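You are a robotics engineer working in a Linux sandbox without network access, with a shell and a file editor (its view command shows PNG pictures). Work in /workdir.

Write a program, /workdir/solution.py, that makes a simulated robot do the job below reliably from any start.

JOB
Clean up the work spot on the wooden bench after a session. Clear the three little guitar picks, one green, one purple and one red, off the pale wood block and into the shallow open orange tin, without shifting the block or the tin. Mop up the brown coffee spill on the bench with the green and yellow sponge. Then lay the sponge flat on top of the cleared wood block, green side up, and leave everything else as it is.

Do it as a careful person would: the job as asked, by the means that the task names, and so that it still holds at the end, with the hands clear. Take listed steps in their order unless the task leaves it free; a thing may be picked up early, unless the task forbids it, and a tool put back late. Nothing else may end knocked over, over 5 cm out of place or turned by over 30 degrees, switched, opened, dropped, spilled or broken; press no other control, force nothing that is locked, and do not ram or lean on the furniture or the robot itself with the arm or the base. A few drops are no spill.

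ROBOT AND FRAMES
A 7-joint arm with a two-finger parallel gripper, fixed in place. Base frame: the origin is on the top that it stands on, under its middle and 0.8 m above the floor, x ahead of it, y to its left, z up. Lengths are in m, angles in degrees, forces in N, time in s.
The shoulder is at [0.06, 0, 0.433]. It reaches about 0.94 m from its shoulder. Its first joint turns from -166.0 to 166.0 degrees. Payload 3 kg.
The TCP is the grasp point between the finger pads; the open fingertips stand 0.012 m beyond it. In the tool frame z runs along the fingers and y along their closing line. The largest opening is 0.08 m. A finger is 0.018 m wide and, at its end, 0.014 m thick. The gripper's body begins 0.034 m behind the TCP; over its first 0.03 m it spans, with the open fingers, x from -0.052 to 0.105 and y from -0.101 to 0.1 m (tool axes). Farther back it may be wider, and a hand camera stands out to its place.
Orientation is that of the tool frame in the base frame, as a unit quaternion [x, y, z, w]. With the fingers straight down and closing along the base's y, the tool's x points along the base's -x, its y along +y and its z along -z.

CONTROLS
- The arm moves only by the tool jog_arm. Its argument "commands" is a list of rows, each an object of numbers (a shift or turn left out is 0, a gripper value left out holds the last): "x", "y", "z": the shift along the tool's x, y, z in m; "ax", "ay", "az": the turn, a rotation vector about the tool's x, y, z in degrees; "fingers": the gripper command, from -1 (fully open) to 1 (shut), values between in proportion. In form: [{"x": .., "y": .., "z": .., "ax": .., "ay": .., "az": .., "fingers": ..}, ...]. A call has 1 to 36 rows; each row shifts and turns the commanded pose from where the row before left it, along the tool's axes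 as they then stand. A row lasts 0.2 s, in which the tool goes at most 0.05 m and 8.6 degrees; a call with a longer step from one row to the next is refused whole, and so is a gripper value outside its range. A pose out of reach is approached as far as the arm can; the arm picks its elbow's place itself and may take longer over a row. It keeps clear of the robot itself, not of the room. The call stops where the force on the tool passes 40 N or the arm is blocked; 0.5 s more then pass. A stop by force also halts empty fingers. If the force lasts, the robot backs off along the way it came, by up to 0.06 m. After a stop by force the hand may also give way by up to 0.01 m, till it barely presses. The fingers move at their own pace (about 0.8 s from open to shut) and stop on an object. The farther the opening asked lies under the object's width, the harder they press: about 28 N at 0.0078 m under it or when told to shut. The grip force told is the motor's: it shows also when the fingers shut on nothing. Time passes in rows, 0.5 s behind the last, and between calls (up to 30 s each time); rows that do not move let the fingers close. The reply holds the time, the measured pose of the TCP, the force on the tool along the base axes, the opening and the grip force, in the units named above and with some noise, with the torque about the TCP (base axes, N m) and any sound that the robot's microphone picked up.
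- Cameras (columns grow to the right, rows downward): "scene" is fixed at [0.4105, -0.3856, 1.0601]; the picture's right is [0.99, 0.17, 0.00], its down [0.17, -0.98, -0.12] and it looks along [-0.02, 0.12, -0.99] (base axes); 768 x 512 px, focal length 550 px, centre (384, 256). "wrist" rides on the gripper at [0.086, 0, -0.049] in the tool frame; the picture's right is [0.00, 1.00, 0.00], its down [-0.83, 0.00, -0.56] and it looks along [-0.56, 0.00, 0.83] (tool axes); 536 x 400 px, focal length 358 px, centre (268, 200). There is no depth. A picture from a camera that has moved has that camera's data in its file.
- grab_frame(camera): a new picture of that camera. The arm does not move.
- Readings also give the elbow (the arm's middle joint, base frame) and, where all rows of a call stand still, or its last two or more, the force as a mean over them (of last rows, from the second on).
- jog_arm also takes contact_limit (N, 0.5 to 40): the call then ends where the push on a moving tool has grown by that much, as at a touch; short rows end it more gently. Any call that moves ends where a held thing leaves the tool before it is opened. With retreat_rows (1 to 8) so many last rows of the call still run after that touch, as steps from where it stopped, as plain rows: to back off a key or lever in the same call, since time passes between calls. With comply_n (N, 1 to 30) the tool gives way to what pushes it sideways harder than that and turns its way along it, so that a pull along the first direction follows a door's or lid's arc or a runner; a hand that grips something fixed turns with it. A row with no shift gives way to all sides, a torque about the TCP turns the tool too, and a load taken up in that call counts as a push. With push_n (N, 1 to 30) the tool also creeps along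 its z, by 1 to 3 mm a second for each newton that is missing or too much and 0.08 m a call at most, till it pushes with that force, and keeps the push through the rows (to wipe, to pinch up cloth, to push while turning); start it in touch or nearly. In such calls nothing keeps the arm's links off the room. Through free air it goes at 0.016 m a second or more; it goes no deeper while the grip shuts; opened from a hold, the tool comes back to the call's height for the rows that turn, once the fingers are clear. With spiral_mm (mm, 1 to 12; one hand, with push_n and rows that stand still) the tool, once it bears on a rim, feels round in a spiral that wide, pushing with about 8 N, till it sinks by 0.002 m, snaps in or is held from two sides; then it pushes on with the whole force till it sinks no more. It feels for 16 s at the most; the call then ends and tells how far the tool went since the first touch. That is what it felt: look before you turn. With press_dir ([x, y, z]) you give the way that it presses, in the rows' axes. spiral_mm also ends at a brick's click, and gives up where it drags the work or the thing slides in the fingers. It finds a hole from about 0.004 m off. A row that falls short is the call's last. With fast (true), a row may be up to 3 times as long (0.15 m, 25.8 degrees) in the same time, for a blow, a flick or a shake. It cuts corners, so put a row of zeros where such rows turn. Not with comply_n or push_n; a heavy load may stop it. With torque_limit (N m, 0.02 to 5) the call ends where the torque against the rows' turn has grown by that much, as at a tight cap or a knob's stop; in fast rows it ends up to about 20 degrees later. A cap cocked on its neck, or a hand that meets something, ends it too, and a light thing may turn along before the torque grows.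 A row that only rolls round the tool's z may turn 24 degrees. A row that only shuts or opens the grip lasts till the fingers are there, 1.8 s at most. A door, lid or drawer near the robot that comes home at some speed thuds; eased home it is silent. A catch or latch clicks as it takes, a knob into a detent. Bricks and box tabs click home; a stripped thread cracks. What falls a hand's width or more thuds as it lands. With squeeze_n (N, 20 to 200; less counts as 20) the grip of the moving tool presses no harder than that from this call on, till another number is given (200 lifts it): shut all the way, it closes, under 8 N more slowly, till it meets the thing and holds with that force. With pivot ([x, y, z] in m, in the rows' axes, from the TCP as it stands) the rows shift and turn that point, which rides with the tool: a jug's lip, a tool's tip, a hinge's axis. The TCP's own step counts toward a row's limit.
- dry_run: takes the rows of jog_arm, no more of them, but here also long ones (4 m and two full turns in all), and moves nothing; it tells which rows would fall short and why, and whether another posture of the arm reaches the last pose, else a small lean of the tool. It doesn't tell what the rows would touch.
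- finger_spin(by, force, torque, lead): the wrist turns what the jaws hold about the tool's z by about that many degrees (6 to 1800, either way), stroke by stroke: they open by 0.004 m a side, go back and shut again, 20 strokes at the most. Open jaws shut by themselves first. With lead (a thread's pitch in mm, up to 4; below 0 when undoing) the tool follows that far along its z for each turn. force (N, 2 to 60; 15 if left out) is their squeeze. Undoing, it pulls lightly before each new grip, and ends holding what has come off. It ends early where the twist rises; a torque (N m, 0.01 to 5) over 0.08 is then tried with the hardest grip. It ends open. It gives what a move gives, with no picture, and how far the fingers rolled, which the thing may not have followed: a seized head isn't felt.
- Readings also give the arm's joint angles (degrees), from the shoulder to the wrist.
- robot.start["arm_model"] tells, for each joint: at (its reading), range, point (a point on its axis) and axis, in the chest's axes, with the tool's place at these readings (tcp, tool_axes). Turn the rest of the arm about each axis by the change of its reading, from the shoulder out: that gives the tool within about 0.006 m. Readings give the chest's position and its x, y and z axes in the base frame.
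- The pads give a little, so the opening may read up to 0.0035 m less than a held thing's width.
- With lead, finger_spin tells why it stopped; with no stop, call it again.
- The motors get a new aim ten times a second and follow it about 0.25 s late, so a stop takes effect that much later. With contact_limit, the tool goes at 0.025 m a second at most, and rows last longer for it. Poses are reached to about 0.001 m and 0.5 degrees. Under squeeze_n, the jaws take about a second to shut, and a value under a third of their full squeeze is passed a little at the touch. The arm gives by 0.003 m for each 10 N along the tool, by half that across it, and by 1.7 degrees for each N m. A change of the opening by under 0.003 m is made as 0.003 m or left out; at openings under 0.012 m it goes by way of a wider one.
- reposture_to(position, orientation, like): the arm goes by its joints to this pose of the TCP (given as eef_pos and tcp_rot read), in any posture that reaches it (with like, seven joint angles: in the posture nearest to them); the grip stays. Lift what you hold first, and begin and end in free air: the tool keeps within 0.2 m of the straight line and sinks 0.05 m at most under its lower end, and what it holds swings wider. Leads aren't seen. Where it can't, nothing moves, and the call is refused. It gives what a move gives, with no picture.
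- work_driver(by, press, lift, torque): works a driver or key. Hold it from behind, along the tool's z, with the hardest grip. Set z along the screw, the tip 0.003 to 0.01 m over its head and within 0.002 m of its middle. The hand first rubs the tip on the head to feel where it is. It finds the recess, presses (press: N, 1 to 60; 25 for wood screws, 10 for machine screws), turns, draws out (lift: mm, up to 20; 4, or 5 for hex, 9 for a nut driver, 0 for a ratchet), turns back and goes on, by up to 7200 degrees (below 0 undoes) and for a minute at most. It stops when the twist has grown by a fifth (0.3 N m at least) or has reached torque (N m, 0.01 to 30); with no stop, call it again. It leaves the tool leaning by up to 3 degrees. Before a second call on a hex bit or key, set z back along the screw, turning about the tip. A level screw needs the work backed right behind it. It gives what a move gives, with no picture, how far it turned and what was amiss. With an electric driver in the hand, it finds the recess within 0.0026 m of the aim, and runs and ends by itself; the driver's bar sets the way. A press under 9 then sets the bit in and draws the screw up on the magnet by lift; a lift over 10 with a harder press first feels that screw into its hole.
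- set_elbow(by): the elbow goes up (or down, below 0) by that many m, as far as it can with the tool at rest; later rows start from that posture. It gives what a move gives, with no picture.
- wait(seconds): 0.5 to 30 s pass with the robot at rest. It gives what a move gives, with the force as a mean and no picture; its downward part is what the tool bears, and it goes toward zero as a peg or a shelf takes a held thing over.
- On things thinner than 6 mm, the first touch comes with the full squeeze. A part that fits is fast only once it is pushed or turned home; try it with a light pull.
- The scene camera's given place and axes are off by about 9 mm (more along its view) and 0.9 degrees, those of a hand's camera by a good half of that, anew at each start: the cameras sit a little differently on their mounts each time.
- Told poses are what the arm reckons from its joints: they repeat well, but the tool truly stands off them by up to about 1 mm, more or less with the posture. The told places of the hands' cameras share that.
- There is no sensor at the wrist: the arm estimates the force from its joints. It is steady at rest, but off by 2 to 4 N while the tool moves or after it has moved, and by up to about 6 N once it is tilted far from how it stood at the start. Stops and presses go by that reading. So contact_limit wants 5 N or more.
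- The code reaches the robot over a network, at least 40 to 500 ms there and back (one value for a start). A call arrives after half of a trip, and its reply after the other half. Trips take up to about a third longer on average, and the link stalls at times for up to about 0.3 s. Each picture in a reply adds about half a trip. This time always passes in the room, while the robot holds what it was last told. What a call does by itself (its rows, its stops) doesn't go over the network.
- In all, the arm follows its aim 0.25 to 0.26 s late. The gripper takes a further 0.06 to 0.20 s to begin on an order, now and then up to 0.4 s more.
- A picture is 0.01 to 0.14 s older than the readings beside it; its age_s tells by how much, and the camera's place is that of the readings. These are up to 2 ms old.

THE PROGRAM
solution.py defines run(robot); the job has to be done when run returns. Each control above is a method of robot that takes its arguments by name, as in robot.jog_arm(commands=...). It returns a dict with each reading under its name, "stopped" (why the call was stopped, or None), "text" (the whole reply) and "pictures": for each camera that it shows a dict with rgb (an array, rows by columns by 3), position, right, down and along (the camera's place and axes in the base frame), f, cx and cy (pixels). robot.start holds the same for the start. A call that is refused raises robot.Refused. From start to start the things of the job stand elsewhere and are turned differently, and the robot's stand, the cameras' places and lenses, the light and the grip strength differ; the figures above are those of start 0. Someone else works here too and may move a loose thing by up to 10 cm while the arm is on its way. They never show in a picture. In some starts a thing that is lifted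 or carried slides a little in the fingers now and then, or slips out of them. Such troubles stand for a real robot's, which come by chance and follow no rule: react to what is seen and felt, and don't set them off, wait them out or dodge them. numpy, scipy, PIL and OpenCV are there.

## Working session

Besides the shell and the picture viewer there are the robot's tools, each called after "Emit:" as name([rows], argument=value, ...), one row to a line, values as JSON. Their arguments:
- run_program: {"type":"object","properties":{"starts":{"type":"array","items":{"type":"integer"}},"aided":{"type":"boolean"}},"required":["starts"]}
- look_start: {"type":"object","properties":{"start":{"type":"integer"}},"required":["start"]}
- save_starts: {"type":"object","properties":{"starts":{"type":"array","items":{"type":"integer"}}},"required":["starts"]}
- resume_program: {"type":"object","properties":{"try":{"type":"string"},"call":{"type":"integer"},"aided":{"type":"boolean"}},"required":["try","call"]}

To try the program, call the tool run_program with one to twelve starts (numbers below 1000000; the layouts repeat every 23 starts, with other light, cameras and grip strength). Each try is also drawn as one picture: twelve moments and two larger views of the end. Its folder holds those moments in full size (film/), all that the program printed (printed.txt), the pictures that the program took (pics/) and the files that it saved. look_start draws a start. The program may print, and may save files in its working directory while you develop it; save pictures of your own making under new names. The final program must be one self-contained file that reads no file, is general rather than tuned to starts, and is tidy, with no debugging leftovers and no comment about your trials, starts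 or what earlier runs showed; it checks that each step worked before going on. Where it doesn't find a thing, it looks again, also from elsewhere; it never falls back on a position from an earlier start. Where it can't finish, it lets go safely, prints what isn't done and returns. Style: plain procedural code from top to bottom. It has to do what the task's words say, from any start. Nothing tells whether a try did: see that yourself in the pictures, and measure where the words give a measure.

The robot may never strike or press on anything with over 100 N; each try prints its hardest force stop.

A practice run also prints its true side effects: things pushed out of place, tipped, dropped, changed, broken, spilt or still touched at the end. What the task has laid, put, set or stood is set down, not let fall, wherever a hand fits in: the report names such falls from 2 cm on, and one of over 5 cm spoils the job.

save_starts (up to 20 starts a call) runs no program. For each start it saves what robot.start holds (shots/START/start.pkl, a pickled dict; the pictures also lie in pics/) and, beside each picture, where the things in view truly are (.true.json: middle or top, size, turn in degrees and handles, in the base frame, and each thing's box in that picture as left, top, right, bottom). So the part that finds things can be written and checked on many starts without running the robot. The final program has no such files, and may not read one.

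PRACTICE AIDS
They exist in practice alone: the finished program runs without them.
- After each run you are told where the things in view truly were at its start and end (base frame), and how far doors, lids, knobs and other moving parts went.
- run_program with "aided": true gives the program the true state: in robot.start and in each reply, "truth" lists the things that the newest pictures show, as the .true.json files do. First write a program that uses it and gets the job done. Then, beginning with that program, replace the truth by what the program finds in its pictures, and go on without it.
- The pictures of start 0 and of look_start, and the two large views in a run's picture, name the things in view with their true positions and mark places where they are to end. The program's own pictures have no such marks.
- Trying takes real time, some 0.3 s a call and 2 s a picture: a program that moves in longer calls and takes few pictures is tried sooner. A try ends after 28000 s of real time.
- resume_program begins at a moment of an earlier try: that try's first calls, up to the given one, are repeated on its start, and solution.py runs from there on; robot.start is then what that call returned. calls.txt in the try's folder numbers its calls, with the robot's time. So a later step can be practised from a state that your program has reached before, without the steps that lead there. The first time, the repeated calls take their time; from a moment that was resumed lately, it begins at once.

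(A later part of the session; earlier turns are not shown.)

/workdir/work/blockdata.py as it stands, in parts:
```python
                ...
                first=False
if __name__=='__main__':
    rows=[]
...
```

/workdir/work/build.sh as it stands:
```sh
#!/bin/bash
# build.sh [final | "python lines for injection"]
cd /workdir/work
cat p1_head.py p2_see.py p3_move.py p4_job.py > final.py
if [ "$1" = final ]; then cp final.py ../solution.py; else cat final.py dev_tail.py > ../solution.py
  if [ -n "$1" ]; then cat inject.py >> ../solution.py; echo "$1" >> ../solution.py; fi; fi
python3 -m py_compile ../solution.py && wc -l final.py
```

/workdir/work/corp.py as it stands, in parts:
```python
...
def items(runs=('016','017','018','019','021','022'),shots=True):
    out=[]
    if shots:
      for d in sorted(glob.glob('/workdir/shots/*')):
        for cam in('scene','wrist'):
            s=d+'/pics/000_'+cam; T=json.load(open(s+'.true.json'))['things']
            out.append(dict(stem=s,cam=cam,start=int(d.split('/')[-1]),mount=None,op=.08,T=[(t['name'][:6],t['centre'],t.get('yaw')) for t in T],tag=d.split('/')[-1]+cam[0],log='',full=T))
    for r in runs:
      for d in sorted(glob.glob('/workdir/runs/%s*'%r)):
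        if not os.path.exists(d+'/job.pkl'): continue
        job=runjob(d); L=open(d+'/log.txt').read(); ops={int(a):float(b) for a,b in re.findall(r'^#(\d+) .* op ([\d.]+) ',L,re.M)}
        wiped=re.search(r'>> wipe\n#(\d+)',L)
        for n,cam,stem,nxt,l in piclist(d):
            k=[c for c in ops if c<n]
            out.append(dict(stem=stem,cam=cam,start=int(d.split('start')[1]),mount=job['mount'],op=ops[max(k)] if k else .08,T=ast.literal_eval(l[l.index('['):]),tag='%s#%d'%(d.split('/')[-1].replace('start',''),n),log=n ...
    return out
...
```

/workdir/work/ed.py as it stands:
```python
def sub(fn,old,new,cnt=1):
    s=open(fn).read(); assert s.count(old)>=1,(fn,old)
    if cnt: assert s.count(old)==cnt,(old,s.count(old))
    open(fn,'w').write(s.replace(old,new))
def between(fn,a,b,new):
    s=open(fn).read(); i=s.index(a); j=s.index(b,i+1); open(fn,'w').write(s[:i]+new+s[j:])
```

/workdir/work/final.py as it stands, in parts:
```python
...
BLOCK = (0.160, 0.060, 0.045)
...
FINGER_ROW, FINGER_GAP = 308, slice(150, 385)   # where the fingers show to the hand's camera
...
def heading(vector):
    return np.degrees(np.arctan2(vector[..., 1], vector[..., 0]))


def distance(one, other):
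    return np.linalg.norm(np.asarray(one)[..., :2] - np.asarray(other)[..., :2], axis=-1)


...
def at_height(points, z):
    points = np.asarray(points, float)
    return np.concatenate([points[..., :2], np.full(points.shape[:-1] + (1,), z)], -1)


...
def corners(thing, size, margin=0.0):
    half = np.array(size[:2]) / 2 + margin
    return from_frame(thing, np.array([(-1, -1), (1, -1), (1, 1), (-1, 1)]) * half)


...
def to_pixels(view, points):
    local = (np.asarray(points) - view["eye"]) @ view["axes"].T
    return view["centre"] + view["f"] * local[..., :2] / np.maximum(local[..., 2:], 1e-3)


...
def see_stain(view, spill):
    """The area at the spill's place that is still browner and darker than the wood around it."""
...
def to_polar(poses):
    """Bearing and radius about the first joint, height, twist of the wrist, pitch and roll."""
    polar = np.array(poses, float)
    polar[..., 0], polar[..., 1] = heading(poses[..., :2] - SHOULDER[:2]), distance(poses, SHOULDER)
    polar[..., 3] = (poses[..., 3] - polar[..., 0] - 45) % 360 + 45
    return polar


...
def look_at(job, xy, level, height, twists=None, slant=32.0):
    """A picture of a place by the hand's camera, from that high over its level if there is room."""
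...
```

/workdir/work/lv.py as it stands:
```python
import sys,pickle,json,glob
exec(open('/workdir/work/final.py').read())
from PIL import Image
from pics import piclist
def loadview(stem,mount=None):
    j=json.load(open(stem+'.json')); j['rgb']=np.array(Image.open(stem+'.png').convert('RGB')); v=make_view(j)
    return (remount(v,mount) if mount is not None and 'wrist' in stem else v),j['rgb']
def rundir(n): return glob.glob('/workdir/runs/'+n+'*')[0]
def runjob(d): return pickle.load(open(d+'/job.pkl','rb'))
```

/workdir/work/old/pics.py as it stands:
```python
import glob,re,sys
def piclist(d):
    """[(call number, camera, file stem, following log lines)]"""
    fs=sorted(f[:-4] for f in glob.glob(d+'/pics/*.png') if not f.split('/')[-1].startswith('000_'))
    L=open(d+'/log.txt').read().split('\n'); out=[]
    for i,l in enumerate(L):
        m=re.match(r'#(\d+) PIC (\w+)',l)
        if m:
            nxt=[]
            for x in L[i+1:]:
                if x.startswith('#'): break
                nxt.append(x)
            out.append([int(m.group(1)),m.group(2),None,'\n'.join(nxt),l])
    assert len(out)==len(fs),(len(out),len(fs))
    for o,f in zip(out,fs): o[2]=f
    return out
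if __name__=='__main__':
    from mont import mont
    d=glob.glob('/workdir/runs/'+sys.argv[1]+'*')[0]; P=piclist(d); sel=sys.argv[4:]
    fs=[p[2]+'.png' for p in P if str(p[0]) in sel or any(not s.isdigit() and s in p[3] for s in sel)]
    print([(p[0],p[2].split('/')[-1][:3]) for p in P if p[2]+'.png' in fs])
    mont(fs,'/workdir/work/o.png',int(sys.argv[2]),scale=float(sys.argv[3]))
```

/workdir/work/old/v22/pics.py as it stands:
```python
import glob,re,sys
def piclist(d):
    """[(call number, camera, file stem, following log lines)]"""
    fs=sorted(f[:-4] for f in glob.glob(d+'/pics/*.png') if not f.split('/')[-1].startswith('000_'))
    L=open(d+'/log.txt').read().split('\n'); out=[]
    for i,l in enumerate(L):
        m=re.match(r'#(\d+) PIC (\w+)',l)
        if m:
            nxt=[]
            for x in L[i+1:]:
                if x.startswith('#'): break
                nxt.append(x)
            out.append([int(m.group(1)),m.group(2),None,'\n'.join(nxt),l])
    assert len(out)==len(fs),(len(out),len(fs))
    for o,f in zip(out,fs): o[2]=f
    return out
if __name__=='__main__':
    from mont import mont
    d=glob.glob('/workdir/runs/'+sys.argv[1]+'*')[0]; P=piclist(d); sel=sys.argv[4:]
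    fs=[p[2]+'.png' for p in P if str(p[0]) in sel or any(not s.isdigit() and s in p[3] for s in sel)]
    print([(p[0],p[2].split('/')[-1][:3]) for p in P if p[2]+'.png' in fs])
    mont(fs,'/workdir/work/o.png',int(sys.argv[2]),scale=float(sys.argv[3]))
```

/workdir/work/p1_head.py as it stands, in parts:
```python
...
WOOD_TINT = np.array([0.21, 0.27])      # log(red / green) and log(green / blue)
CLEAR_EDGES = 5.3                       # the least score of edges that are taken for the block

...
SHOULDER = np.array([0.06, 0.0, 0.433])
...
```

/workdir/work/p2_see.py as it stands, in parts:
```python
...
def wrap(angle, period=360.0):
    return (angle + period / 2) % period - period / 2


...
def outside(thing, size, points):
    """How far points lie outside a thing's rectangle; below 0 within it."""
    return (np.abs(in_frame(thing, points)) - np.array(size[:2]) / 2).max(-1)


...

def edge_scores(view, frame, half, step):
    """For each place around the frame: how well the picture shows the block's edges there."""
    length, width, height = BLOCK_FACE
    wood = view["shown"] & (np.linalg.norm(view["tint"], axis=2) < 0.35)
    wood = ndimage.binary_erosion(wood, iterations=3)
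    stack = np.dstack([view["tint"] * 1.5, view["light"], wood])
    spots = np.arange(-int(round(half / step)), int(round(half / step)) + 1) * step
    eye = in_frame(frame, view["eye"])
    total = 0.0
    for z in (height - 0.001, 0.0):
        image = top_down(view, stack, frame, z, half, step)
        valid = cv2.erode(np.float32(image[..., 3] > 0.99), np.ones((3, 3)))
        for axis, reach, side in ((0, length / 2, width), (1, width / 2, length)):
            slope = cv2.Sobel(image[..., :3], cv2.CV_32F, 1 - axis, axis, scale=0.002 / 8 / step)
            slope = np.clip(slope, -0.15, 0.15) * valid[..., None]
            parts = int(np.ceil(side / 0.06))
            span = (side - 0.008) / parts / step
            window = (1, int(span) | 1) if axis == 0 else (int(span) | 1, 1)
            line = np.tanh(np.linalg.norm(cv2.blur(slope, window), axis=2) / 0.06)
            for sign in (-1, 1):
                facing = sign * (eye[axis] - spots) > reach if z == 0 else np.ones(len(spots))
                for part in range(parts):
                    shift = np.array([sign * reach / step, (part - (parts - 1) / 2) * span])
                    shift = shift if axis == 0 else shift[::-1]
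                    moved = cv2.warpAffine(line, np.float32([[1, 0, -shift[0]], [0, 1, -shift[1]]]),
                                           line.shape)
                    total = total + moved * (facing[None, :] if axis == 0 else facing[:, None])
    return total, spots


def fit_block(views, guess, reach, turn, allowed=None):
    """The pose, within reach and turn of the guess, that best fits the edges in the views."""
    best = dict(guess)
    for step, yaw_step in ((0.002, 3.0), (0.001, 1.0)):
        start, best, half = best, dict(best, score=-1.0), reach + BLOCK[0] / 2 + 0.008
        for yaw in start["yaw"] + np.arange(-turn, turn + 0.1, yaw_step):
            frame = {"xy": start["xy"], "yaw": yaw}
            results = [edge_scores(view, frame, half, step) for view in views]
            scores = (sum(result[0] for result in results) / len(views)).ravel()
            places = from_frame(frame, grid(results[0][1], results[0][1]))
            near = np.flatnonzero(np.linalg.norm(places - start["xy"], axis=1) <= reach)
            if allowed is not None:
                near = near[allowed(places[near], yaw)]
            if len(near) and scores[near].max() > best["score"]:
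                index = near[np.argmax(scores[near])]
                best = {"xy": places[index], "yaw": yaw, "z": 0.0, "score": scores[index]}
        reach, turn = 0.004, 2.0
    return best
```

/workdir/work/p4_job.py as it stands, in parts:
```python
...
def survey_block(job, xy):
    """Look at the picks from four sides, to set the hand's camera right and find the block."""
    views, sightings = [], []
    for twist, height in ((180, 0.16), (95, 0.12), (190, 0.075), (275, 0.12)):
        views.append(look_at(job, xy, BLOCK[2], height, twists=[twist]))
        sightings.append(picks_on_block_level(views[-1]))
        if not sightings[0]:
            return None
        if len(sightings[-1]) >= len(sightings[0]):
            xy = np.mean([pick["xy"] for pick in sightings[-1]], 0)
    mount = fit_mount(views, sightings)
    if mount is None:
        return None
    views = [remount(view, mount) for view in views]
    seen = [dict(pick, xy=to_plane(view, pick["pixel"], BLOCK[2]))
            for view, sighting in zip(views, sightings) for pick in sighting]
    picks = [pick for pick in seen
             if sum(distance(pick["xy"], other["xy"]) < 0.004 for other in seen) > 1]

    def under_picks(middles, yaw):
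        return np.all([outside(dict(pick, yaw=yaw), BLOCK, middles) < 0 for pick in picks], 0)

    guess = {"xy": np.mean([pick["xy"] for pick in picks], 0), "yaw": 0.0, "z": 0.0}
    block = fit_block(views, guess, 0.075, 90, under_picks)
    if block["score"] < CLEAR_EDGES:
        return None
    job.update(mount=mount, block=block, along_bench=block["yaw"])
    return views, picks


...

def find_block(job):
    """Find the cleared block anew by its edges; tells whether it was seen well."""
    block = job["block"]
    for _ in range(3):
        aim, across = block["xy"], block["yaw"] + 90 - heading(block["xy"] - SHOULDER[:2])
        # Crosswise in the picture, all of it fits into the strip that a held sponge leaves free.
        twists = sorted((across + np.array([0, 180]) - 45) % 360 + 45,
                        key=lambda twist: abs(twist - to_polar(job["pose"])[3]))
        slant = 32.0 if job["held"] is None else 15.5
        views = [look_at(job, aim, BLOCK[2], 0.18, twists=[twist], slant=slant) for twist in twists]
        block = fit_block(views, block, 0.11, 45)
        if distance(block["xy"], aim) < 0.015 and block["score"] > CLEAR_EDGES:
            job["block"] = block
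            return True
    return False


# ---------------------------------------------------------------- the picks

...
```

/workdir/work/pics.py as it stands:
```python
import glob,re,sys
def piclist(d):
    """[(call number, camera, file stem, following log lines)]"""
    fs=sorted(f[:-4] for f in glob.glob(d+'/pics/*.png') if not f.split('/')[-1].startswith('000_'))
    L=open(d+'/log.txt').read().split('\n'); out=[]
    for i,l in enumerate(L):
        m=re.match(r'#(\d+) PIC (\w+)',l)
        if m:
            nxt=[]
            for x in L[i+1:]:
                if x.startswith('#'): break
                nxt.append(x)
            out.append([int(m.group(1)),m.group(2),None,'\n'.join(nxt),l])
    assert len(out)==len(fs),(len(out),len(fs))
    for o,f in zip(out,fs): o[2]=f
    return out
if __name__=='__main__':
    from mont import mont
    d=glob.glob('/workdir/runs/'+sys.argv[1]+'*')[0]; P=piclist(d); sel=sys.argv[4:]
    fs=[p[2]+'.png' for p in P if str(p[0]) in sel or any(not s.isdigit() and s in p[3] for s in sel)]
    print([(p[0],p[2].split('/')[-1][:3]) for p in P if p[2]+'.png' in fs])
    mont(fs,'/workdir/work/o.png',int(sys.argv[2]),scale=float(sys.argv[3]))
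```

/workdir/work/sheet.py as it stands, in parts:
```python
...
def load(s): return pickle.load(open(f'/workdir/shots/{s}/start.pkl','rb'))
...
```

```bash
cd /workdir/work; cat moves.py | head -30; python3 moves.py 2>&1 | tail -20; python3 pics.py 033_start1137 4 0.6 see_spill see_stain; grep -n "plan_wipe\|see_spill\|grasp {" ../runs/033_start1137/log.txt | cut -c1-170
```

```text
import sys,re,glob,ast,numpy as np
for d in sorted(sum((glob.glob('../runs/%s*'%a) for a in sys.argv[1:]),[])):
    try: L=open(d+'/log.txt').read().split('\n')
    except Exception: continue
    last={}; acted=False; out=[]
    for l in L:
        if re.search(r' op 0.0[0-6]',l): acted=True
        if ' PIC ' in l and '[(' in l:
            T=ast.literal_eval(l[l.index('['):]); cur={}
            for name,c,yaw in T: cur.setdefault(name,[]).append(c)
            for k,v in cur.items():
                if k in last and not last[k][1] and not acted:
                    for c in v:
                        dd=min(np.linalg.norm(np.subtract(c,o)) for o in last[k][0])
                        if dd>.005 and len(v)<=len(last[k][0]) and (k!='guitar' or len(last[k][0])==3): out.append('%s %.0fmm %s'%(k,dd*1000,l.split()[0]))
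            for k in last:
                if acted: last[k][1]=True
            for k,v in cur.items(): last[k]=[v,False]
            acted=False
            prev=[x for x in L[:L.index(l)] if ' op ' in x]
            if prev and re.search(r' op 0.0[0-6]',prev[-1]): acted=True
    if out: print(d[8:],out)
[(27, '033'), (165, '193'), (210, '244'), (240, '277'), (270, '310'), (300, '342')]
39:  = see_spill  -> {xy:[0.2477,0.3203],yaw:80.98,length:0.08276,cut:False,z:0} (0.2s)
43:  = see_spill  -> {xy:[0.2454,0.3209],yaw:1.781,length:0.07678,cut:False,z:0} (0.2s)
256:  = see_spill  -> {xy:[0.2507,0.3185],yaw:80.9,length:0.08251,cut:False,z:0} (0.1s)
257:  = plan_wipe [arr(326, 2),0] -> [arr(13, 6),0.08688] (0.8s)
258:  = plan_wipe [arr(326, 2),15] -> [arr(13, 6),0.08688] (0.8s)
259:  = plan_wipe [arr(326, 2),25] -> [arr(13, 6),0.1244] (0.5s)
264:  = grasp {0:0.08688,15:1.337,25:2.208} [[0.2206,0.1971,0.024,-43.8617,0.0,0.0],inf]
279:  = grasp {0:0.08688,15:1.337,25:2.208} [[0.2207,0.197,0.024,135.9672,0.0,0.0],inf]
299:  = grasp {0:0.08688,15:1.337,25:2.208} [[0.2632,0.223,0.024,134.8285,0.0,0.0],0.1028]
311:  = plan_wipe [arr(326, 2),0] -> [arr(13, 6),0.3066] (1.0s)
341:  = plan_wipe [arr(326, 2),0] -> [arr(13, 6),0.1108] (0.9s)
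342:  = plan_wipe [arr(326, 2),15] -> [arr(13, 6),0.0006472] (0.9s)
343:  = plan_wipe [arr(326, 2),25] -> [arr(13, 6),0.0006472] (0.7s)
349:  = grasp {0:0.1108,15:1.251,25:2.084} [[0.2502,0.3189,0.024,225.5181,0.0,0.0],0.1182]
361:  = plan_wipe [arr(326, 2),0] -> [arr(13, 6),0.001917] (0.8s)
388:  = plan_wipe [arr(326, 2),0] -> [arr(13, 6),0.0006917] (1.2s)
389:  = plan_wipe [arr(326, 2),15] -> [arr(13, 6),0.0006917] (0.9s)
390:  = plan_wipe [arr(326, 2),25] -> [arr(13, 6),0.0006917] (0.5s)
396:  = grasp {0:0.0006917,15:1.251,25:2.084} [[0.2498,0.3193,0.024,224.7679,0.0,0.0],0.003355]
408:  = plan_wipe [arr(326, 2),0] -> [arr(13, 6),0.0009101] (1.0s)
435:  = plan_wipe [arr(326, 2),0] -> [arr(13, 6),2.608e-05] (0.7s)
436:  = plan_wipe [arr(326, 2),15] -> [arr(13, 6),2.608e-05] (0.7s)
437:  = plan_wipe [arr(326, 2),25] -> [arr(13, 6),2.608e-05] (0.5s)
443:  = grasp {0:2.608e-05,15:1.25,25:2.083} [[0.2497,0.319,0.024,224.8618,0.0,0.0],0.004332]
455:  = plan_wipe [arr(326, 2),0] -> [arr(13, 6),0.00136] (0.6s)
535:  = grasp {25:2.083} [[0.2498,0.3198,0.024,225.3208,25.0,0.0],2.902]
```

View /workdir/work/o.png

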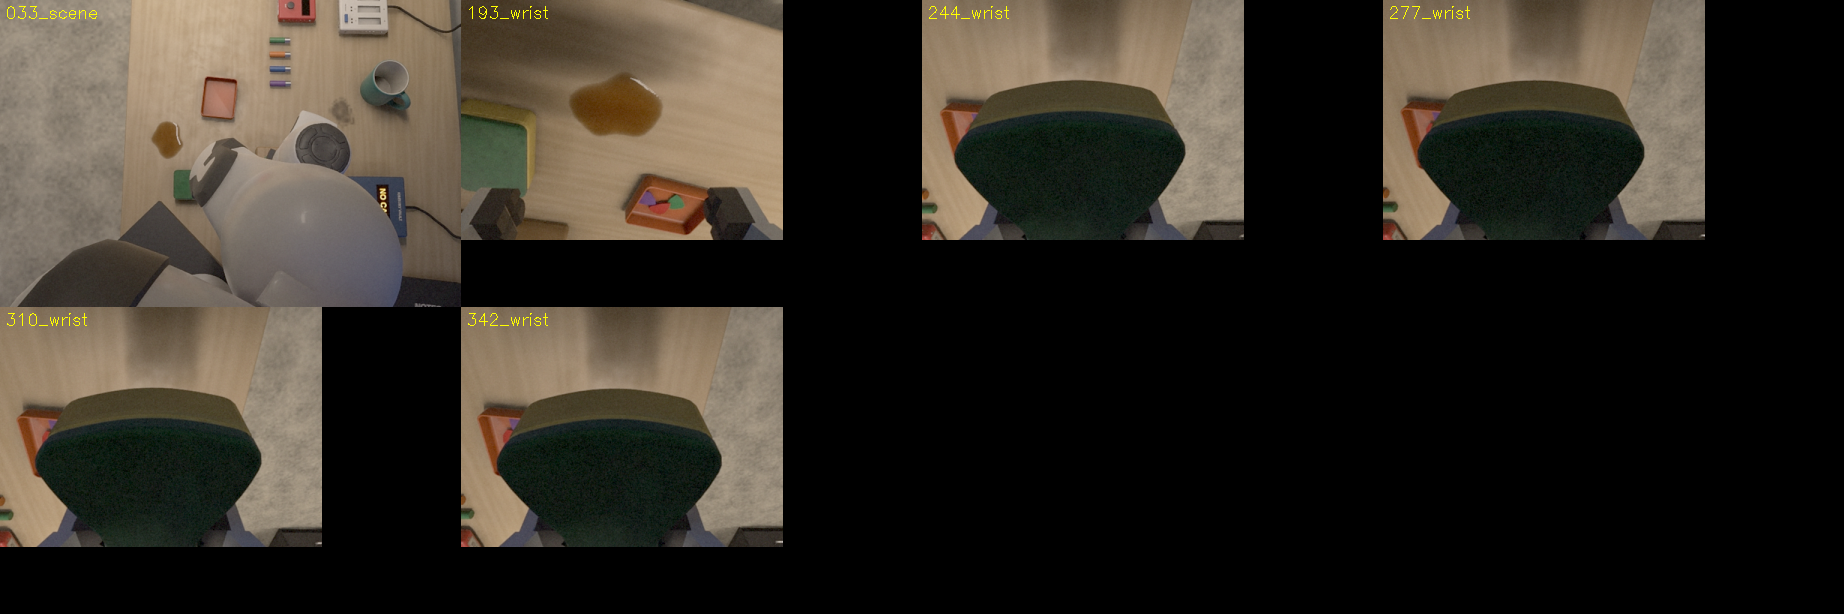

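```bash
cd /workdir/work; python3 moves.py 01 02 03 | cut -c1-200; cat > t_st2.py <<'E'
exec(open('lv.py').read())
d=rundir('033_start1137'); job=runjob(d); P=piclist(d); tiles=[]
L=open(d+'/log.txt').read()
for n,cam,stem,nxt,l in P:
    if n in (205,206,207,208,209,210,235,236,237,238,239,240):
        v,rgb=loadview(stem,job['mount']); 
        # rebuild the mask
        j=json.load(open(stem+'.json')); eye,axes=v['told']
        sp=job['spill']; 
        for top in (110,120,130,140):
            w=dict(v,shown=v['shown'].copy()); w['shown'][top:]=False; print(n,top,round(see_stain(w,sp)*1e6))
        im=rgb[...,::-1].copy(); cv2.polylines(im,[np.int32(to_pixels(v,at_height(sp['outline'],0)))],True,(0,0,255))
        t=np.uint8(np.clip(128+400*cv2.GaussianBlur(v['tint'],(0,0),2).sum(2),0,255)); tiles.append(np.hstack([im[:200],np.dstack([t]*3)[:200]]))
cv2.imwrite('o.png',np.vstack(tiles))
E
python3 t_st2.py
```

```text
019_start26 ['orange 68mm #59']
021_start36 ['guitar 51mm #73']
022_start111 ['guitar 30mm #103']
031_start113 ['guitar 12mm #140']
032_start1107 ['guitar 48mm #107']
033_start1081 ['guitar 31mm #66']
208 110 124
208 120 132
208 130 160
208 140 128
210 110 0
210 120 0
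210 130 4
210 140 24
238 110 240
238 120 268
238 130 272
238 140 268
240 110 4
240 120 24
240 130 32
240 140 60
```

View /workdir/work/o.png

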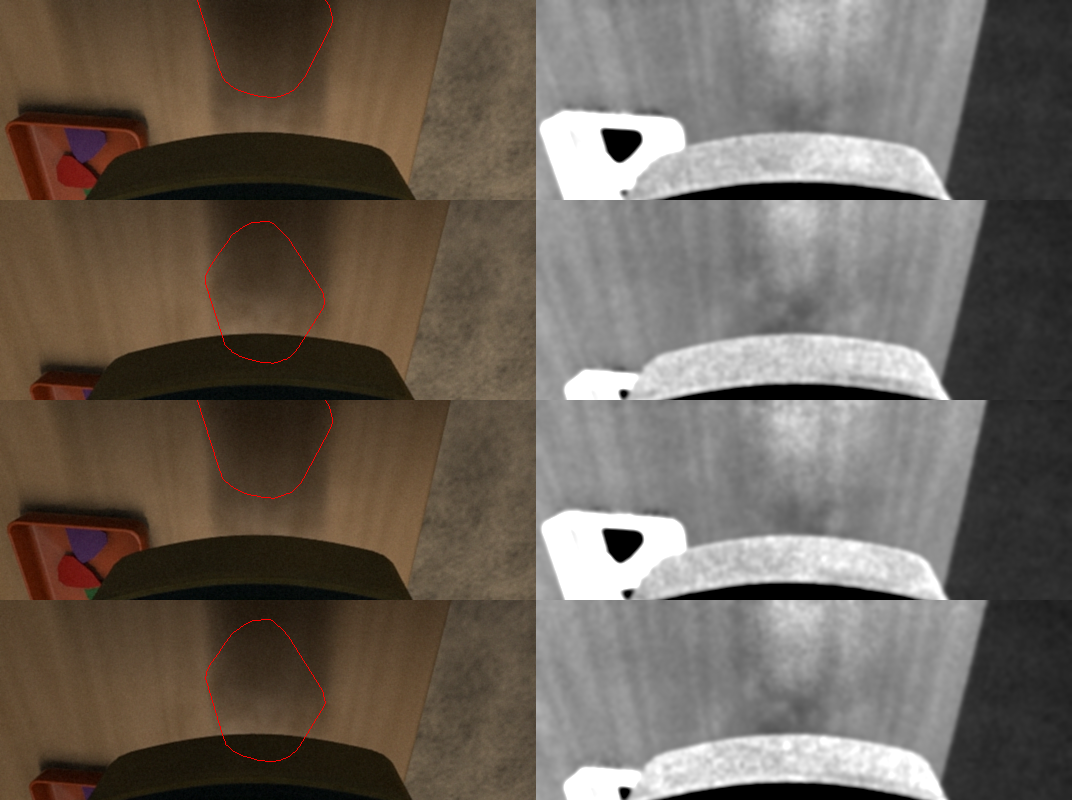

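```bash
cd /workdir/work; cat > fb_data.py <<'E'
exec(open('lv.py').read())
import ast,os
def fb_cases(runs):
    out=[]
    for r in runs:
      for d in sorted(glob.glob('/workdir/runs/%s*'%r)):
        if not os.path.exists(d+'/job.pkl') or not os.path.exists(d+'/log.txt'): continue
        job=runjob(d); P=piclist(d); L=open(d+'/log.txt').read(); ops={int(a):float(b) for a,b in re.findall(r'^#(\d+) .* op ([\d.]+) ',L,re.M)}
        first=True; tb=None; T=[]
        for p in P:
            t=[t for t in ast.literal_eval(p[4][p[4].index('['):]) if t[0]=='wood b']; tb=t[0] if t else tb; T.append(tb)
        for i,p in enumerate(P):
            m=re.search(r'fit_block  -> \{xy:\[([-\d.]+),([-\d.]+)\],yaw:([-\d.e]+),z:0,score:([-\d.]+)',p[3])
            if not m: continue
            if first: first=False; continue
            op=ops[max(c for c in ops if c<p[0])]
            out.append(dict(tag='%s#%d'%(d.split('/')[-1].replace('start',''),p[0]),stems=[P[i-1][2],p[2]],mount=job['mount'],op=op,truth={'xy':np.array(T[i][1][:2]),'yaw':T[i][2]},fit={'xy':np.array([float(m[1]),float(m[2])]),'yaw':float(m[3]),'score':float(m[4])}))
    return out
def fb_views(c):
    V=[]
    for s in c['stems']:
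        v,rgb=loadview(s,c['mount']); v['rgb']=rgb; top=FINGER_ROW if c['op']>.07 else 120
        v['shown'][top:]=False
        if c['op']>.07: v['shown'][top:,FINGER_GAP]=True
        V.append(v)
    return V
if __name__=='__main__':
    C=[c for c in fb_cases(['033']) if c['tag'] in sys.argv[1:]]; tiles=[]
    for c in C:
        for v in fb_views(c):
            im=np.uint8(np.clip(v['rgb']*1.4,0,255))[...,::-1].copy()
            for b,col in((c['fit'],(0,0,255)),(c['truth'],(0,255,0))):
                for q in np.int32(to_pixels(v,at_height(corners(b,BLOCK),.045))): cv2.circle(im,tuple(map(int,q)),4,col,-1)
            cv2.putText(im,'%s %.1f'%(c['tag'],c['fit']['score']),(2,390),0,.6,(0,255,255),2); tiles.append(cv2.resize(im,None,fx=.7,fy=.7))
    while len(tiles)%4: tiles.append(tiles[0]*0)
    cv2.imwrite('o.png',np.vstack([np.hstack(tiles[i:i+4]) for i in range(0,len(tiles),4)]))
    print([(c['tag'][4:],round(1000*distance(c['fit']['xy'],c['truth']['xy'])),c['fit']['score'],c['op']>.07) for c in fb_cases(['033_start1139','033_start1081','033_start1047','033_start1137'])][:14])
E
python3 fb_data.py '033_1047#172' '033_1047#195' '033_1081#208' '033_1139#200' $(python3 - <<'E'
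import sys; sys.argv=['x']; __name__='x'
exec(open('fb_data.py').read())
C=fb_cases(['033_start1139']); print(C[4]['tag'],C[5]['tag'])
E
)
```

```text
[('1139#181', 69, 6.192, False), ('1139#191', 120, 5.706, False), ('1139#200', 9, 9.571, False), ('1139#228', 2, 8.958, True), ('1139#238', 24, 7.015, True), ('1139#247', 1, 7.552, True), ('1139#271', 71, 6.161, False), ('1139#280', 158, 5.565, False), ('1139#289', 154, 6.276, False), ('1139#312', 2, 9.26, True), ('1139#321', 23, 7.103, True), ('1139#330', 1, 7.561, True), ('1139#354', 71, 6.11, False), ('1139#364', 161, 5.533, False)]
```

View /workdir/work/o.png

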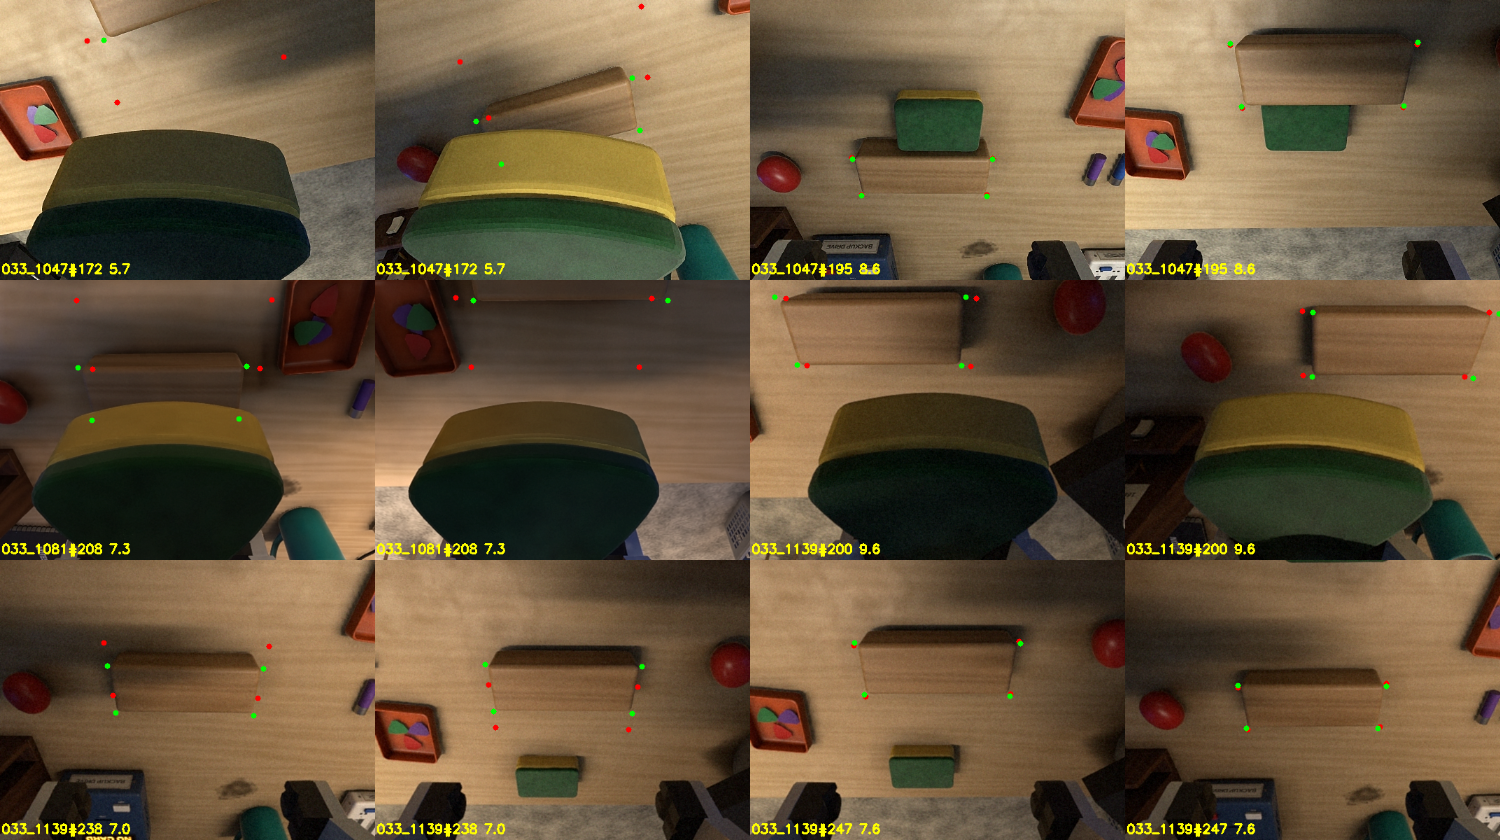

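```bash
cd /workdir/work; cat > t_fb.py <<'E'
import sys; A=sys.argv[1:]; __name__='x'
exec(open('fb_data.py').read())
from multiprocessing import Pool
cv2.setNumThreads(1)
src=open('p2_see.py').read(); src=src[src.index('def edge_scores'):src.index('def fit_block')]
short,scale=int(A[0]),float(A[1])
src=src.replace('parts = int(np.ceil(side / 0.06))','parts = 3 if axis else %d'%short).replace('/ 0.06)\n','/ %g)\n'%scale)
exec(src)
C=fb_cases(['019','021','022','032','033'])
C=[c for i,c in enumerate(C) if '1139' not in c['tag'] or int(c['tag'].split('#')[1])<400]
def f(c):
    V=fb_views(c); g=dict(c['fit'],z=0)
    b=fit_block(V,g,.09,12)
    w=fit_block(V,g,.09,12,lambda p,y:distance(p,c['truth']['xy'])>.016)
    return c['tag'],c['op']>.07,distance(b['xy'],c['truth']['xy'])*1000,b['score'],w['score']
import multiprocessing
def run():
    import os
    pids=[]
    for k in (0,1):
        if os.fork()==0:
            pickle.dump([f(c) for c in C[k::2]],open('/tmp/fb%d.pkl'%k,'wb')); os._exit(0)
    os.wait(); os.wait()
    return sum((pickle.load(open('/tmp/fb%d.pkl'%k,'rb')) for k in (0,1)),[])
R=run(); good=sorted((r for r in R if r[2]<12),key=lambda r:r[3]); bad=sorted((r for r in R if r[2]>=12),key=lambda r:-r[3])
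fmt=lambda r:'%s%s:%.0fmm %.1f/%.1f'%(r[0][1:],'F'*r[1],*r[2:])
print('==',A,len(good),len(bad),'median %.1f'%np.median([r[3] for r in good]),'err95 %.1f'%np.percentile([r[2] for r in good],95))
print(' low true:',*map(fmt,good[:9])); print(' top false:',*map(fmt,bad[:6])); print(' least margin:',*map(fmt,sorted(good,key=lambda r:r[3]-r[4])[:5]))
E
time (python3 t_fb.py 1 0.06; python3 t_fb.py 3 0.06;  python3 t_fb.py 3 0.09)
```

```text
== ['1', '0.06'] 72 24 median 8.5 err95 3.1
 low true: 33_1129#197:1mm 5.3/5.1 33_1056#179:3mm 5.5/4.6 33_1133#201:3mm 6.3/5.5 33_1137#341F:3mm 6.5/5.7 33_1124#181:2mm 6.8/5.7 33_1124#190:3mm 7.4/5.9 33_1137#320F:1mm 7.4/6.7 33_1139#330F:1mm 7.5/6.4 33_1139#247F:1mm 7.5/6.3
 top false: 33_1047#205F:23mm 7.3/7.3 33_1137#330F:112mm 7.3/7.3 33_1139#238F:23mm 7.0/7.0 33_1139#321F:24mm 7.0/7.0 33_1081#199:61mm 5.9/5.9 33_1139#271:71mm 5.7/5.7
 least margin: 33_1129#197:1mm 5.3/5.1 33_1081#239F:2mm 8.5/8.0 33_1137#320F:1mm 7.4/6.7 33_1133#210:1mm 8.3/7.5 33_1133#201:3mm 6.3/5.5
== ['3', '0.06'] 74 22 median 12.2 err95 3.1
 low true: 33_1056#179:5mm 6.8/6.7 33_1133#201:3mm 9.0/8.3 33_1137#341F:3mm 9.4/7.7 33_1124#181:2mm 10.8/9.4 33_1137#320F:1mm 11.0/9.5 33_1124#190:3mm 11.1/7.0 33_1139#321F:0mm 11.1/9.9 22_115#202:1mm 11.2/7.9 22_118#183:2mm 11.2/7.4
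 top false: 33_1137#330F:22mm 9.5/9.5 33_1139#373:169mm 8.5/8.5 33_1139#271:71mm 8.4/8.4 33_1139#289:167mm 8.2/8.2 33_1139#181:69mm 8.2/8.2 33_1139#354:70mm 8.0/8.0
 least margin: 33_1056#179:5mm 6.8/6.7 33_1133#201:3mm 9.0/8.3 33_1081#239F:2mm 12.4/11.2 33_1139#321F:0mm 11.1/9.9 33_1047#205F:0mm 11.8/10.4
== ['3', '0.09'] 75 21 median 11.0 err95 3.1
 low true: 33_1056#179:3mm 6.1/5.3 33_1129#197:11mm 6.1/5.7 33_1133#201:3mm 8.2/6.8 33_1137#341F:3mm 8.3/6.3 33_1137#320F:2mm 9.8/7.9 33_1124#190:3mm 10.0/6.0 33_1124#181:2mm 10.0/8.1 22_115#202:1mm 10.1/6.6 33_1139#247F:1mm 10.1/7.9
 top false: 33_1137#330F:22mm 8.0/8.0 33_1139#373:169mm 7.2/7.2 33_1139#289:167mm 6.8/6.8 33_1139#271:71mm 6.3/6.3 33_1081#208:69mm 6.2/6.2 33_1139#181:69mm 6.1/6.1
 least margin: 33_1129#197:11mm 6.1/5.7 33_1056#179:3mm 6.1/5.3 33_1133#201:3mm 8.2/6.8 33_1139#238F:0mm 10.2/8.5 33_1047#205F:0mm 10.8/9.0
real	2m43.856s
user	5m10.601s
sys	0m4.727s
```

```bash
cd /workdir/work; python3 - <<'E'
from ed import *
sub('p2_see.py','''            parts = int(np.ceil(side / 0.06))
            span = (side - 0.008) / parts / step
''','''            span = (side - 0.008) / 3 / step
''')
sub('p2_see.py','axis=2) / 0.06)','axis=2) / 0.09)')
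sub('p2_see.py','''                for part in range(parts):
                    shift = np.array([sign * reach / step, (part - (parts - 1) / 2) * span])
''','''                for third in (-1, 0, 1):
                    shift = np.array([sign * reach / step, third * span])
''')
sub('fb_data.py','else 120','else 133')
E
./build.sh; cat > t_fb2.py <<'E'
import sys; __name__='x'
exec(open('fb_data.py').read())
cv2.setNumThreads(1)
def par(f,C):
    for k in (0,1):
        if os.fork()==0:
            pickle.dump([f(c) for c in C[k::2]],open('/tmp/fb%d.pkl'%k,'wb')); os._exit(0)
    os.wait(); os.wait()
    return sum((pickle.load(open('/tmp/fb%d.pkl'%k,'rb')) for k in (0,1)),[])
def sv(d):
    job=runjob(d); P=piclist(d); i=next(i for i,p in enumerate(P) if 'fit_block' in p[3]); V=[]
    for p in P[i-3:i+1]:
        v,_=loadview(p[2],job['mount']); v['shown'][FINGER_ROW:]=False; v['shown'][FINGER_ROW:,FINGER_GAP]=True; V.append(v)
    T=ast.literal_eval(P[i][4][P[i][4].index('['):]); t=[t for t in T if t[0]=='wood b'][0]; picks=[{'xy':np.array(x[1][:2])} for x in T if x[0]=='guitar']
    under=lambda m,yaw:np.all([outside(dict(p,yaw=yaw),BLOCK,m)<0 for p in picks],0)
    g={'xy':np.mean([p['xy'] for p in picks],0),'yaw':0.,'z':0.}
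    b=fit_block(V,g,.075,90,under); w=fit_block(V,dict(b),.075,9,lambda m,y:under(m,y)&(distance(m,np.array(t[1]))>.012))
    return d.split('/')[-1].replace('start',''),1000*distance(b['xy'],np.array(t[1])),wrap(b['yaw']-t[2],180),b['score'],w['score']
D=[d for r in('019','021','022','032','033') for d in glob.glob('/workdir/runs/%s*'%r) if os.path.exists(d+'/job.pkl')]
R=par(sv,D); fmt=lambda r:'%s:%.1fmm %.0fdeg %.1f/%.1f'%r
print(len(R),'survey low:',*map(fmt,sorted(R,key=lambda r:r[3])[:5])); print('worst err:',*map(fmt,sorted(R,key=lambda r:-r[1])[:4])); print('margin:',*map(fmt,sorted(R,key=lambda r:r[3]-r[4])[:4]))
C=fb_cases(['019','021','022','032','033']); C=[c for c in C if '1139' not in c['tag'] or int(c['tag'].split('#')[1])<400]
def f(c):
    b=fit_block(fb_views(c),dict(c['fit'],z=0),.09,12); return c['tag']+'F'*(c['op']>.07),distance(b['xy'],c['truth']['xy'])*1000,wrap(b['yaw']-c['truth']['yaw'],180),b['score'],c['fit']['score']
R=par(f,C); print('true low',*map(fmt,sorted((r for r in R if r[1]<12),key=lambda r:r[3])[:10])); print('false top',*map(fmt,sorted((r for r in R if r[1]>=12),key=lambda r:-r[3])[:6]))
E
time python3 t_fb2.py; python3 fb_data.py '033_1137#320' '033_1137#330' '033_1137#341' '033_1133#201' >/dev/null
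```

```text
1651 final.py
51 survey low: 021_100:1.2mm -2deg 9.3/7.2 021_106:1.7mm -1deg 9.3/7.8 033_1103:1.3mm -2deg 10.1/8.6 022_114:2.3mm -1deg 10.2/8.5 032_114:1.3mm -1deg 10.4/7.3
worst err: 022_114:2.3mm -1deg 10.2/8.5 032_1115:2.2mm 0deg 13.3/9.2 033_1129:1.9mm 0deg 11.1/8.1 022_118:1.8mm 0deg 13.1/9.7
margin: 021_106:1.7mm -1deg 9.3/7.8 033_1103:1.3mm -2deg 10.1/8.6 032_1101:0.7mm 0deg 11.4/9.9 022_114:2.3mm -1deg 10.2/8.5
true low 033_1056#179:3.6mm -1deg 6.6/6.1 033_1137#341F:2.9mm 0deg 8.3/6.5 033_1133#201:2.7mm -1deg 8.6/6.3 033_1137#320F:1.7mm 0deg 9.8/7.4 033_1139#247F:0.7mm 1deg 10.1/7.6 033_1139#238F:0.4mm 1deg 10.2/7.0 033_1139#321F:0.5mm 1deg 10.2/7.1 033_1139#330F:1.4mm 1deg 10.2/7.6 033_1124#181:1.9mm 0deg 10.5/8.2 033_1081#230F:1.7mm -0deg 10.6/8.3
false top 033_1139#373:169.4mm 5deg 8.0/6.1 033_1137#330F:21.8mm -2deg 8.0/7.1 033_1139#289:170.8mm 9deg 7.7/6.3 033_1081#208:62.0mm -0deg 7.5/7.3 033_1129#197:14.3mm 7deg 7.0/5.8 033_1081#199:61.6mm -1deg 6.8/7.5
real	3m28.944s
user	6m41.445s
sys	0m2.421s
```

View /workdir/work/o.png

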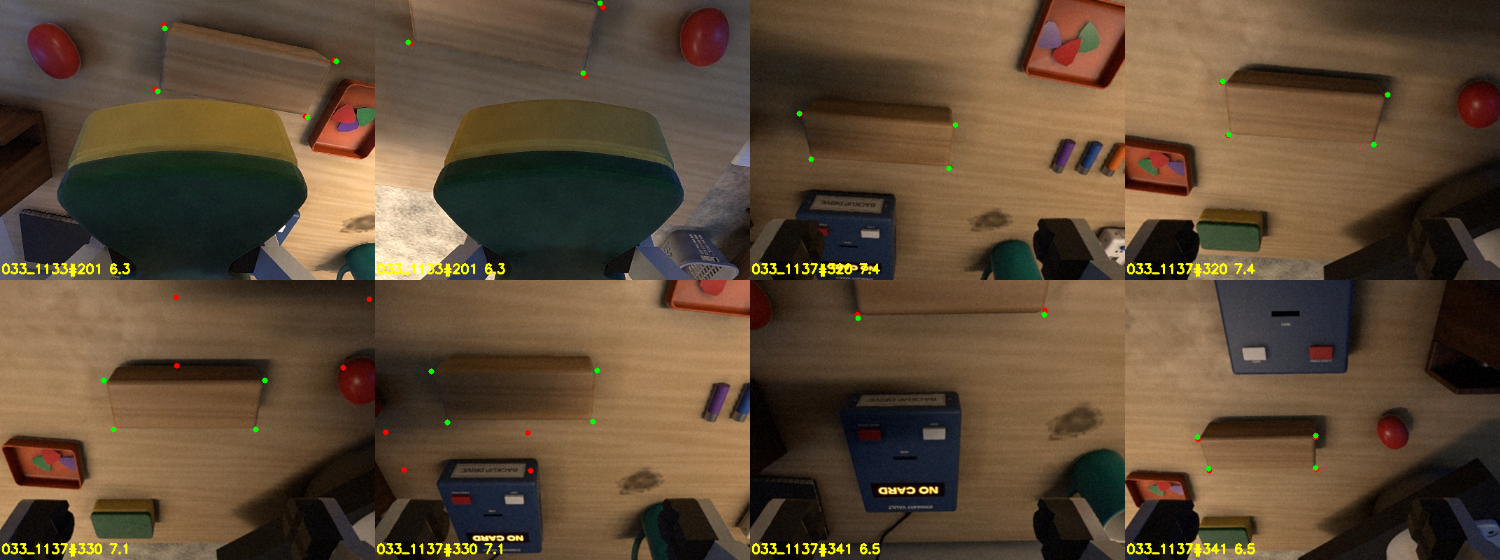

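```bash
cd /workdir/work; cat exp_drag.py | head -40; ls ../runs | cut -d_ -f1 | uniq -c | tr '\n' ' '
```

```text
def run(robot):
    robot=_R(robot)
    job = {"robot": robot, "opening": OPEN, "held": None, "left_at": None,
           "calibrated": False, "mount": np.zeros(6), "scene_shift": np.zeros(3),
           "heights": np.full(MAP_COUNT[0] * MAP_COUNT[1], MAP_LEVELS[-1]), "along_bench": None,
           "block": None, "tin": None, "sponge": None, "spill": None,
           "delivered": [], "failed": []}
    take_reading(job, robot.start); survey(job)
    picks=loose_picks(job, look_at(job, job["block"]["xy"], BLOCK[2], 0.12)); home=job['pose'].copy()
    me=max(picks,key=lambda p:-plan_pinch(job,p,picks)[2]); out=open('exp.txt','w')
    def ref():
        travel(job,home); ps=loose_picks(job,look(job)); o=sorted([p for p in ps if distance(p['xy'],me['xy'])>.015],key=lambda p:p['xy'][0])
        return np.mean([p['xy'] for p in o],0), ps
    r0,picks=ref()
    for rep in range(4):
      for lift,clear in ((0,.007),(.0003,.007),(.0006,.007),(0,.005)):
        me=min(picks,key=lambda p:distance(p['xy'],me['xy'])); pose,width,_=plan_pinch(job,me,picks)
        travel(job,above(job,pose,.05)); picks=loose_picks(job,look(job)); me=min(picks,key=lambda p:distance(p['xy'],me['xy'])); pose,width,_=plan_pinch(job,me,picks)
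        set_opening(job,width+clear); move(job,[raised(pose,.007)],step=.015)
        touch_down(job,raised(pose,.006),pose[2]-.005,.001); z0=job['pose'][2]; roll=job['pose'][5]
        job['opening']=o=(width if width>.026 else PICK_NARROWEST)-.0034
        take_reading(job,robot.jog_arm(commands=([{'z':-lift}] if lift else [])+[{'fingers':float(1-2*o/OPEN)}])); g=job['reading']['gripper_force']; z1=job['pose'][2]
        set_opening(job,width+.002+(0 if g>2 else .005)) if False else None
        rise(job,.012); g2=job['reading']['gripper_force']
        move(job,[raised(pose,.0015)],step=.004); set_opening(job,width+.007); rise(job,.03); set_opening(job,OPEN)
        r1,picks=ref(); out.write('lift %.1f clear %.0f z %.1f>%.1f roll %.2f g %.0f %.0f drag %s\n'%(lift*1000,clear*1000,z0*1000,z1*1000,roll,g,g2,np.round((r1-r0)@turn2(pose[3])*1000,1))); out.flush(); r0=r1
      1 003       1 004       1 005      10 006       2 007       1 008       1 009       1 010       1 011       6 012       1 013       1 014       4 015       6 016       6 017       8 018       5 019       2 020      10 021      12 022      10 023       1 031      12 032      12 033 
```

```bash
cd /workdir/work; python3 - <<'E'
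from ed import *
sub('p1_head.py','CLEAR_EDGES = 5.3                       # the least score of edges that are taken for the block','FAINT_EDGES, CLEAR_EDGES = 6.0, 8.3     # scores that confirm the block\'s place, and that show it')
sub('p4_job.py','''    if block["score"] < CLEAR_EDGES:
        return None''','''    if block["score"] < FAINT_EDGES:
        return None''')
between('p4_job.py','def find_block','# ---------------------------------------------------------------- the picks','''def find_block(job):
    """Find the cleared block anew by its edges; tells whether it was seen well."""
    block = job["block"]
    for slant in (32.0, 15.5, 15.5, 15.5) if job["held"] is None else (15.5, 15.5, 15.5):
        aim, across = block["xy"], block["yaw"] + 90 - heading(block["xy"] - SHOULDER[:2])
        # Crosswise in the picture, all of it fits into the strip that a held sponge leaves free.
        twists = sorted((across + np.array([0, 180]) - 45) % 360 + 45,
                        key=lambda twist: abs(twist - to_polar(job["pose"])[3]))
        views = [look_at(job, aim, BLOCK[2], 0.18, twists=[twist], slant=slant) for twist in twists]
        block = fit_block(views, block, 0.11, 45)
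        needed = FAINT_EDGES if distance(block["xy"], job["block"]["xy"]) < 0.006 else CLEAR_EDGES
        if distance(block["xy"], aim) < 0.015 and block["score"] > needed:
            job["block"] = block
            return True
    return False


''')
E
cat > slips.py <<'E'
import re,glob
n=0
for d in sorted(glob.glob('../runs/0[0-3]*')):
    try: L=open(d+'/log.txt').read().split('\n')
    except Exception: continue
    if any('INJECT drop' in l for l in L): continue
    n+=1; held=None; k=0; out=[]
    for l in L:
        m=re.match(r'#(\d+) .* t([\d.]+) \[([-\d.]+), ([-\d.]+), ([-\d.]+)\].* op ([\d.]+) g ([-\d.]+)',l)
        if not m: continue
        t,z,op,g=float(m[2]),float(m[5]),float(m[6]),float(m[7])
        if g>2 and op>.01 and held is None: held=(t,op); k+=1
        if held and g<2:
            if op<held[1]+.003: out.append('%s#%d after %.0fs z%.2f @%s'%('SPONGE' if held[1]>.032 else 'pick',k,t-held[0],z,m[1]))
            held=None
    if out: print(d[8:],out)
print(n,'runs')
E
python3 slips.py
```

```text
012_start0 ['pick#3 after 3s z0.13 @63']
018_start60 ['pick#2 after 2s z0.09 @72']
020_start36 ['pick#10 after 1s z0.07 @171']
021_start106 ['pick#3 after 13s z0.02 @119']
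022_start117 ['pick#2 after 4s z0.13 @76']
032_start1132 ['pick#1 after 30s z0.08 @67', 'pick#2 after 5s z0.13 @102']
033_start1103 ['pick#1 after 1s z0.08 @41']
83 runs
```

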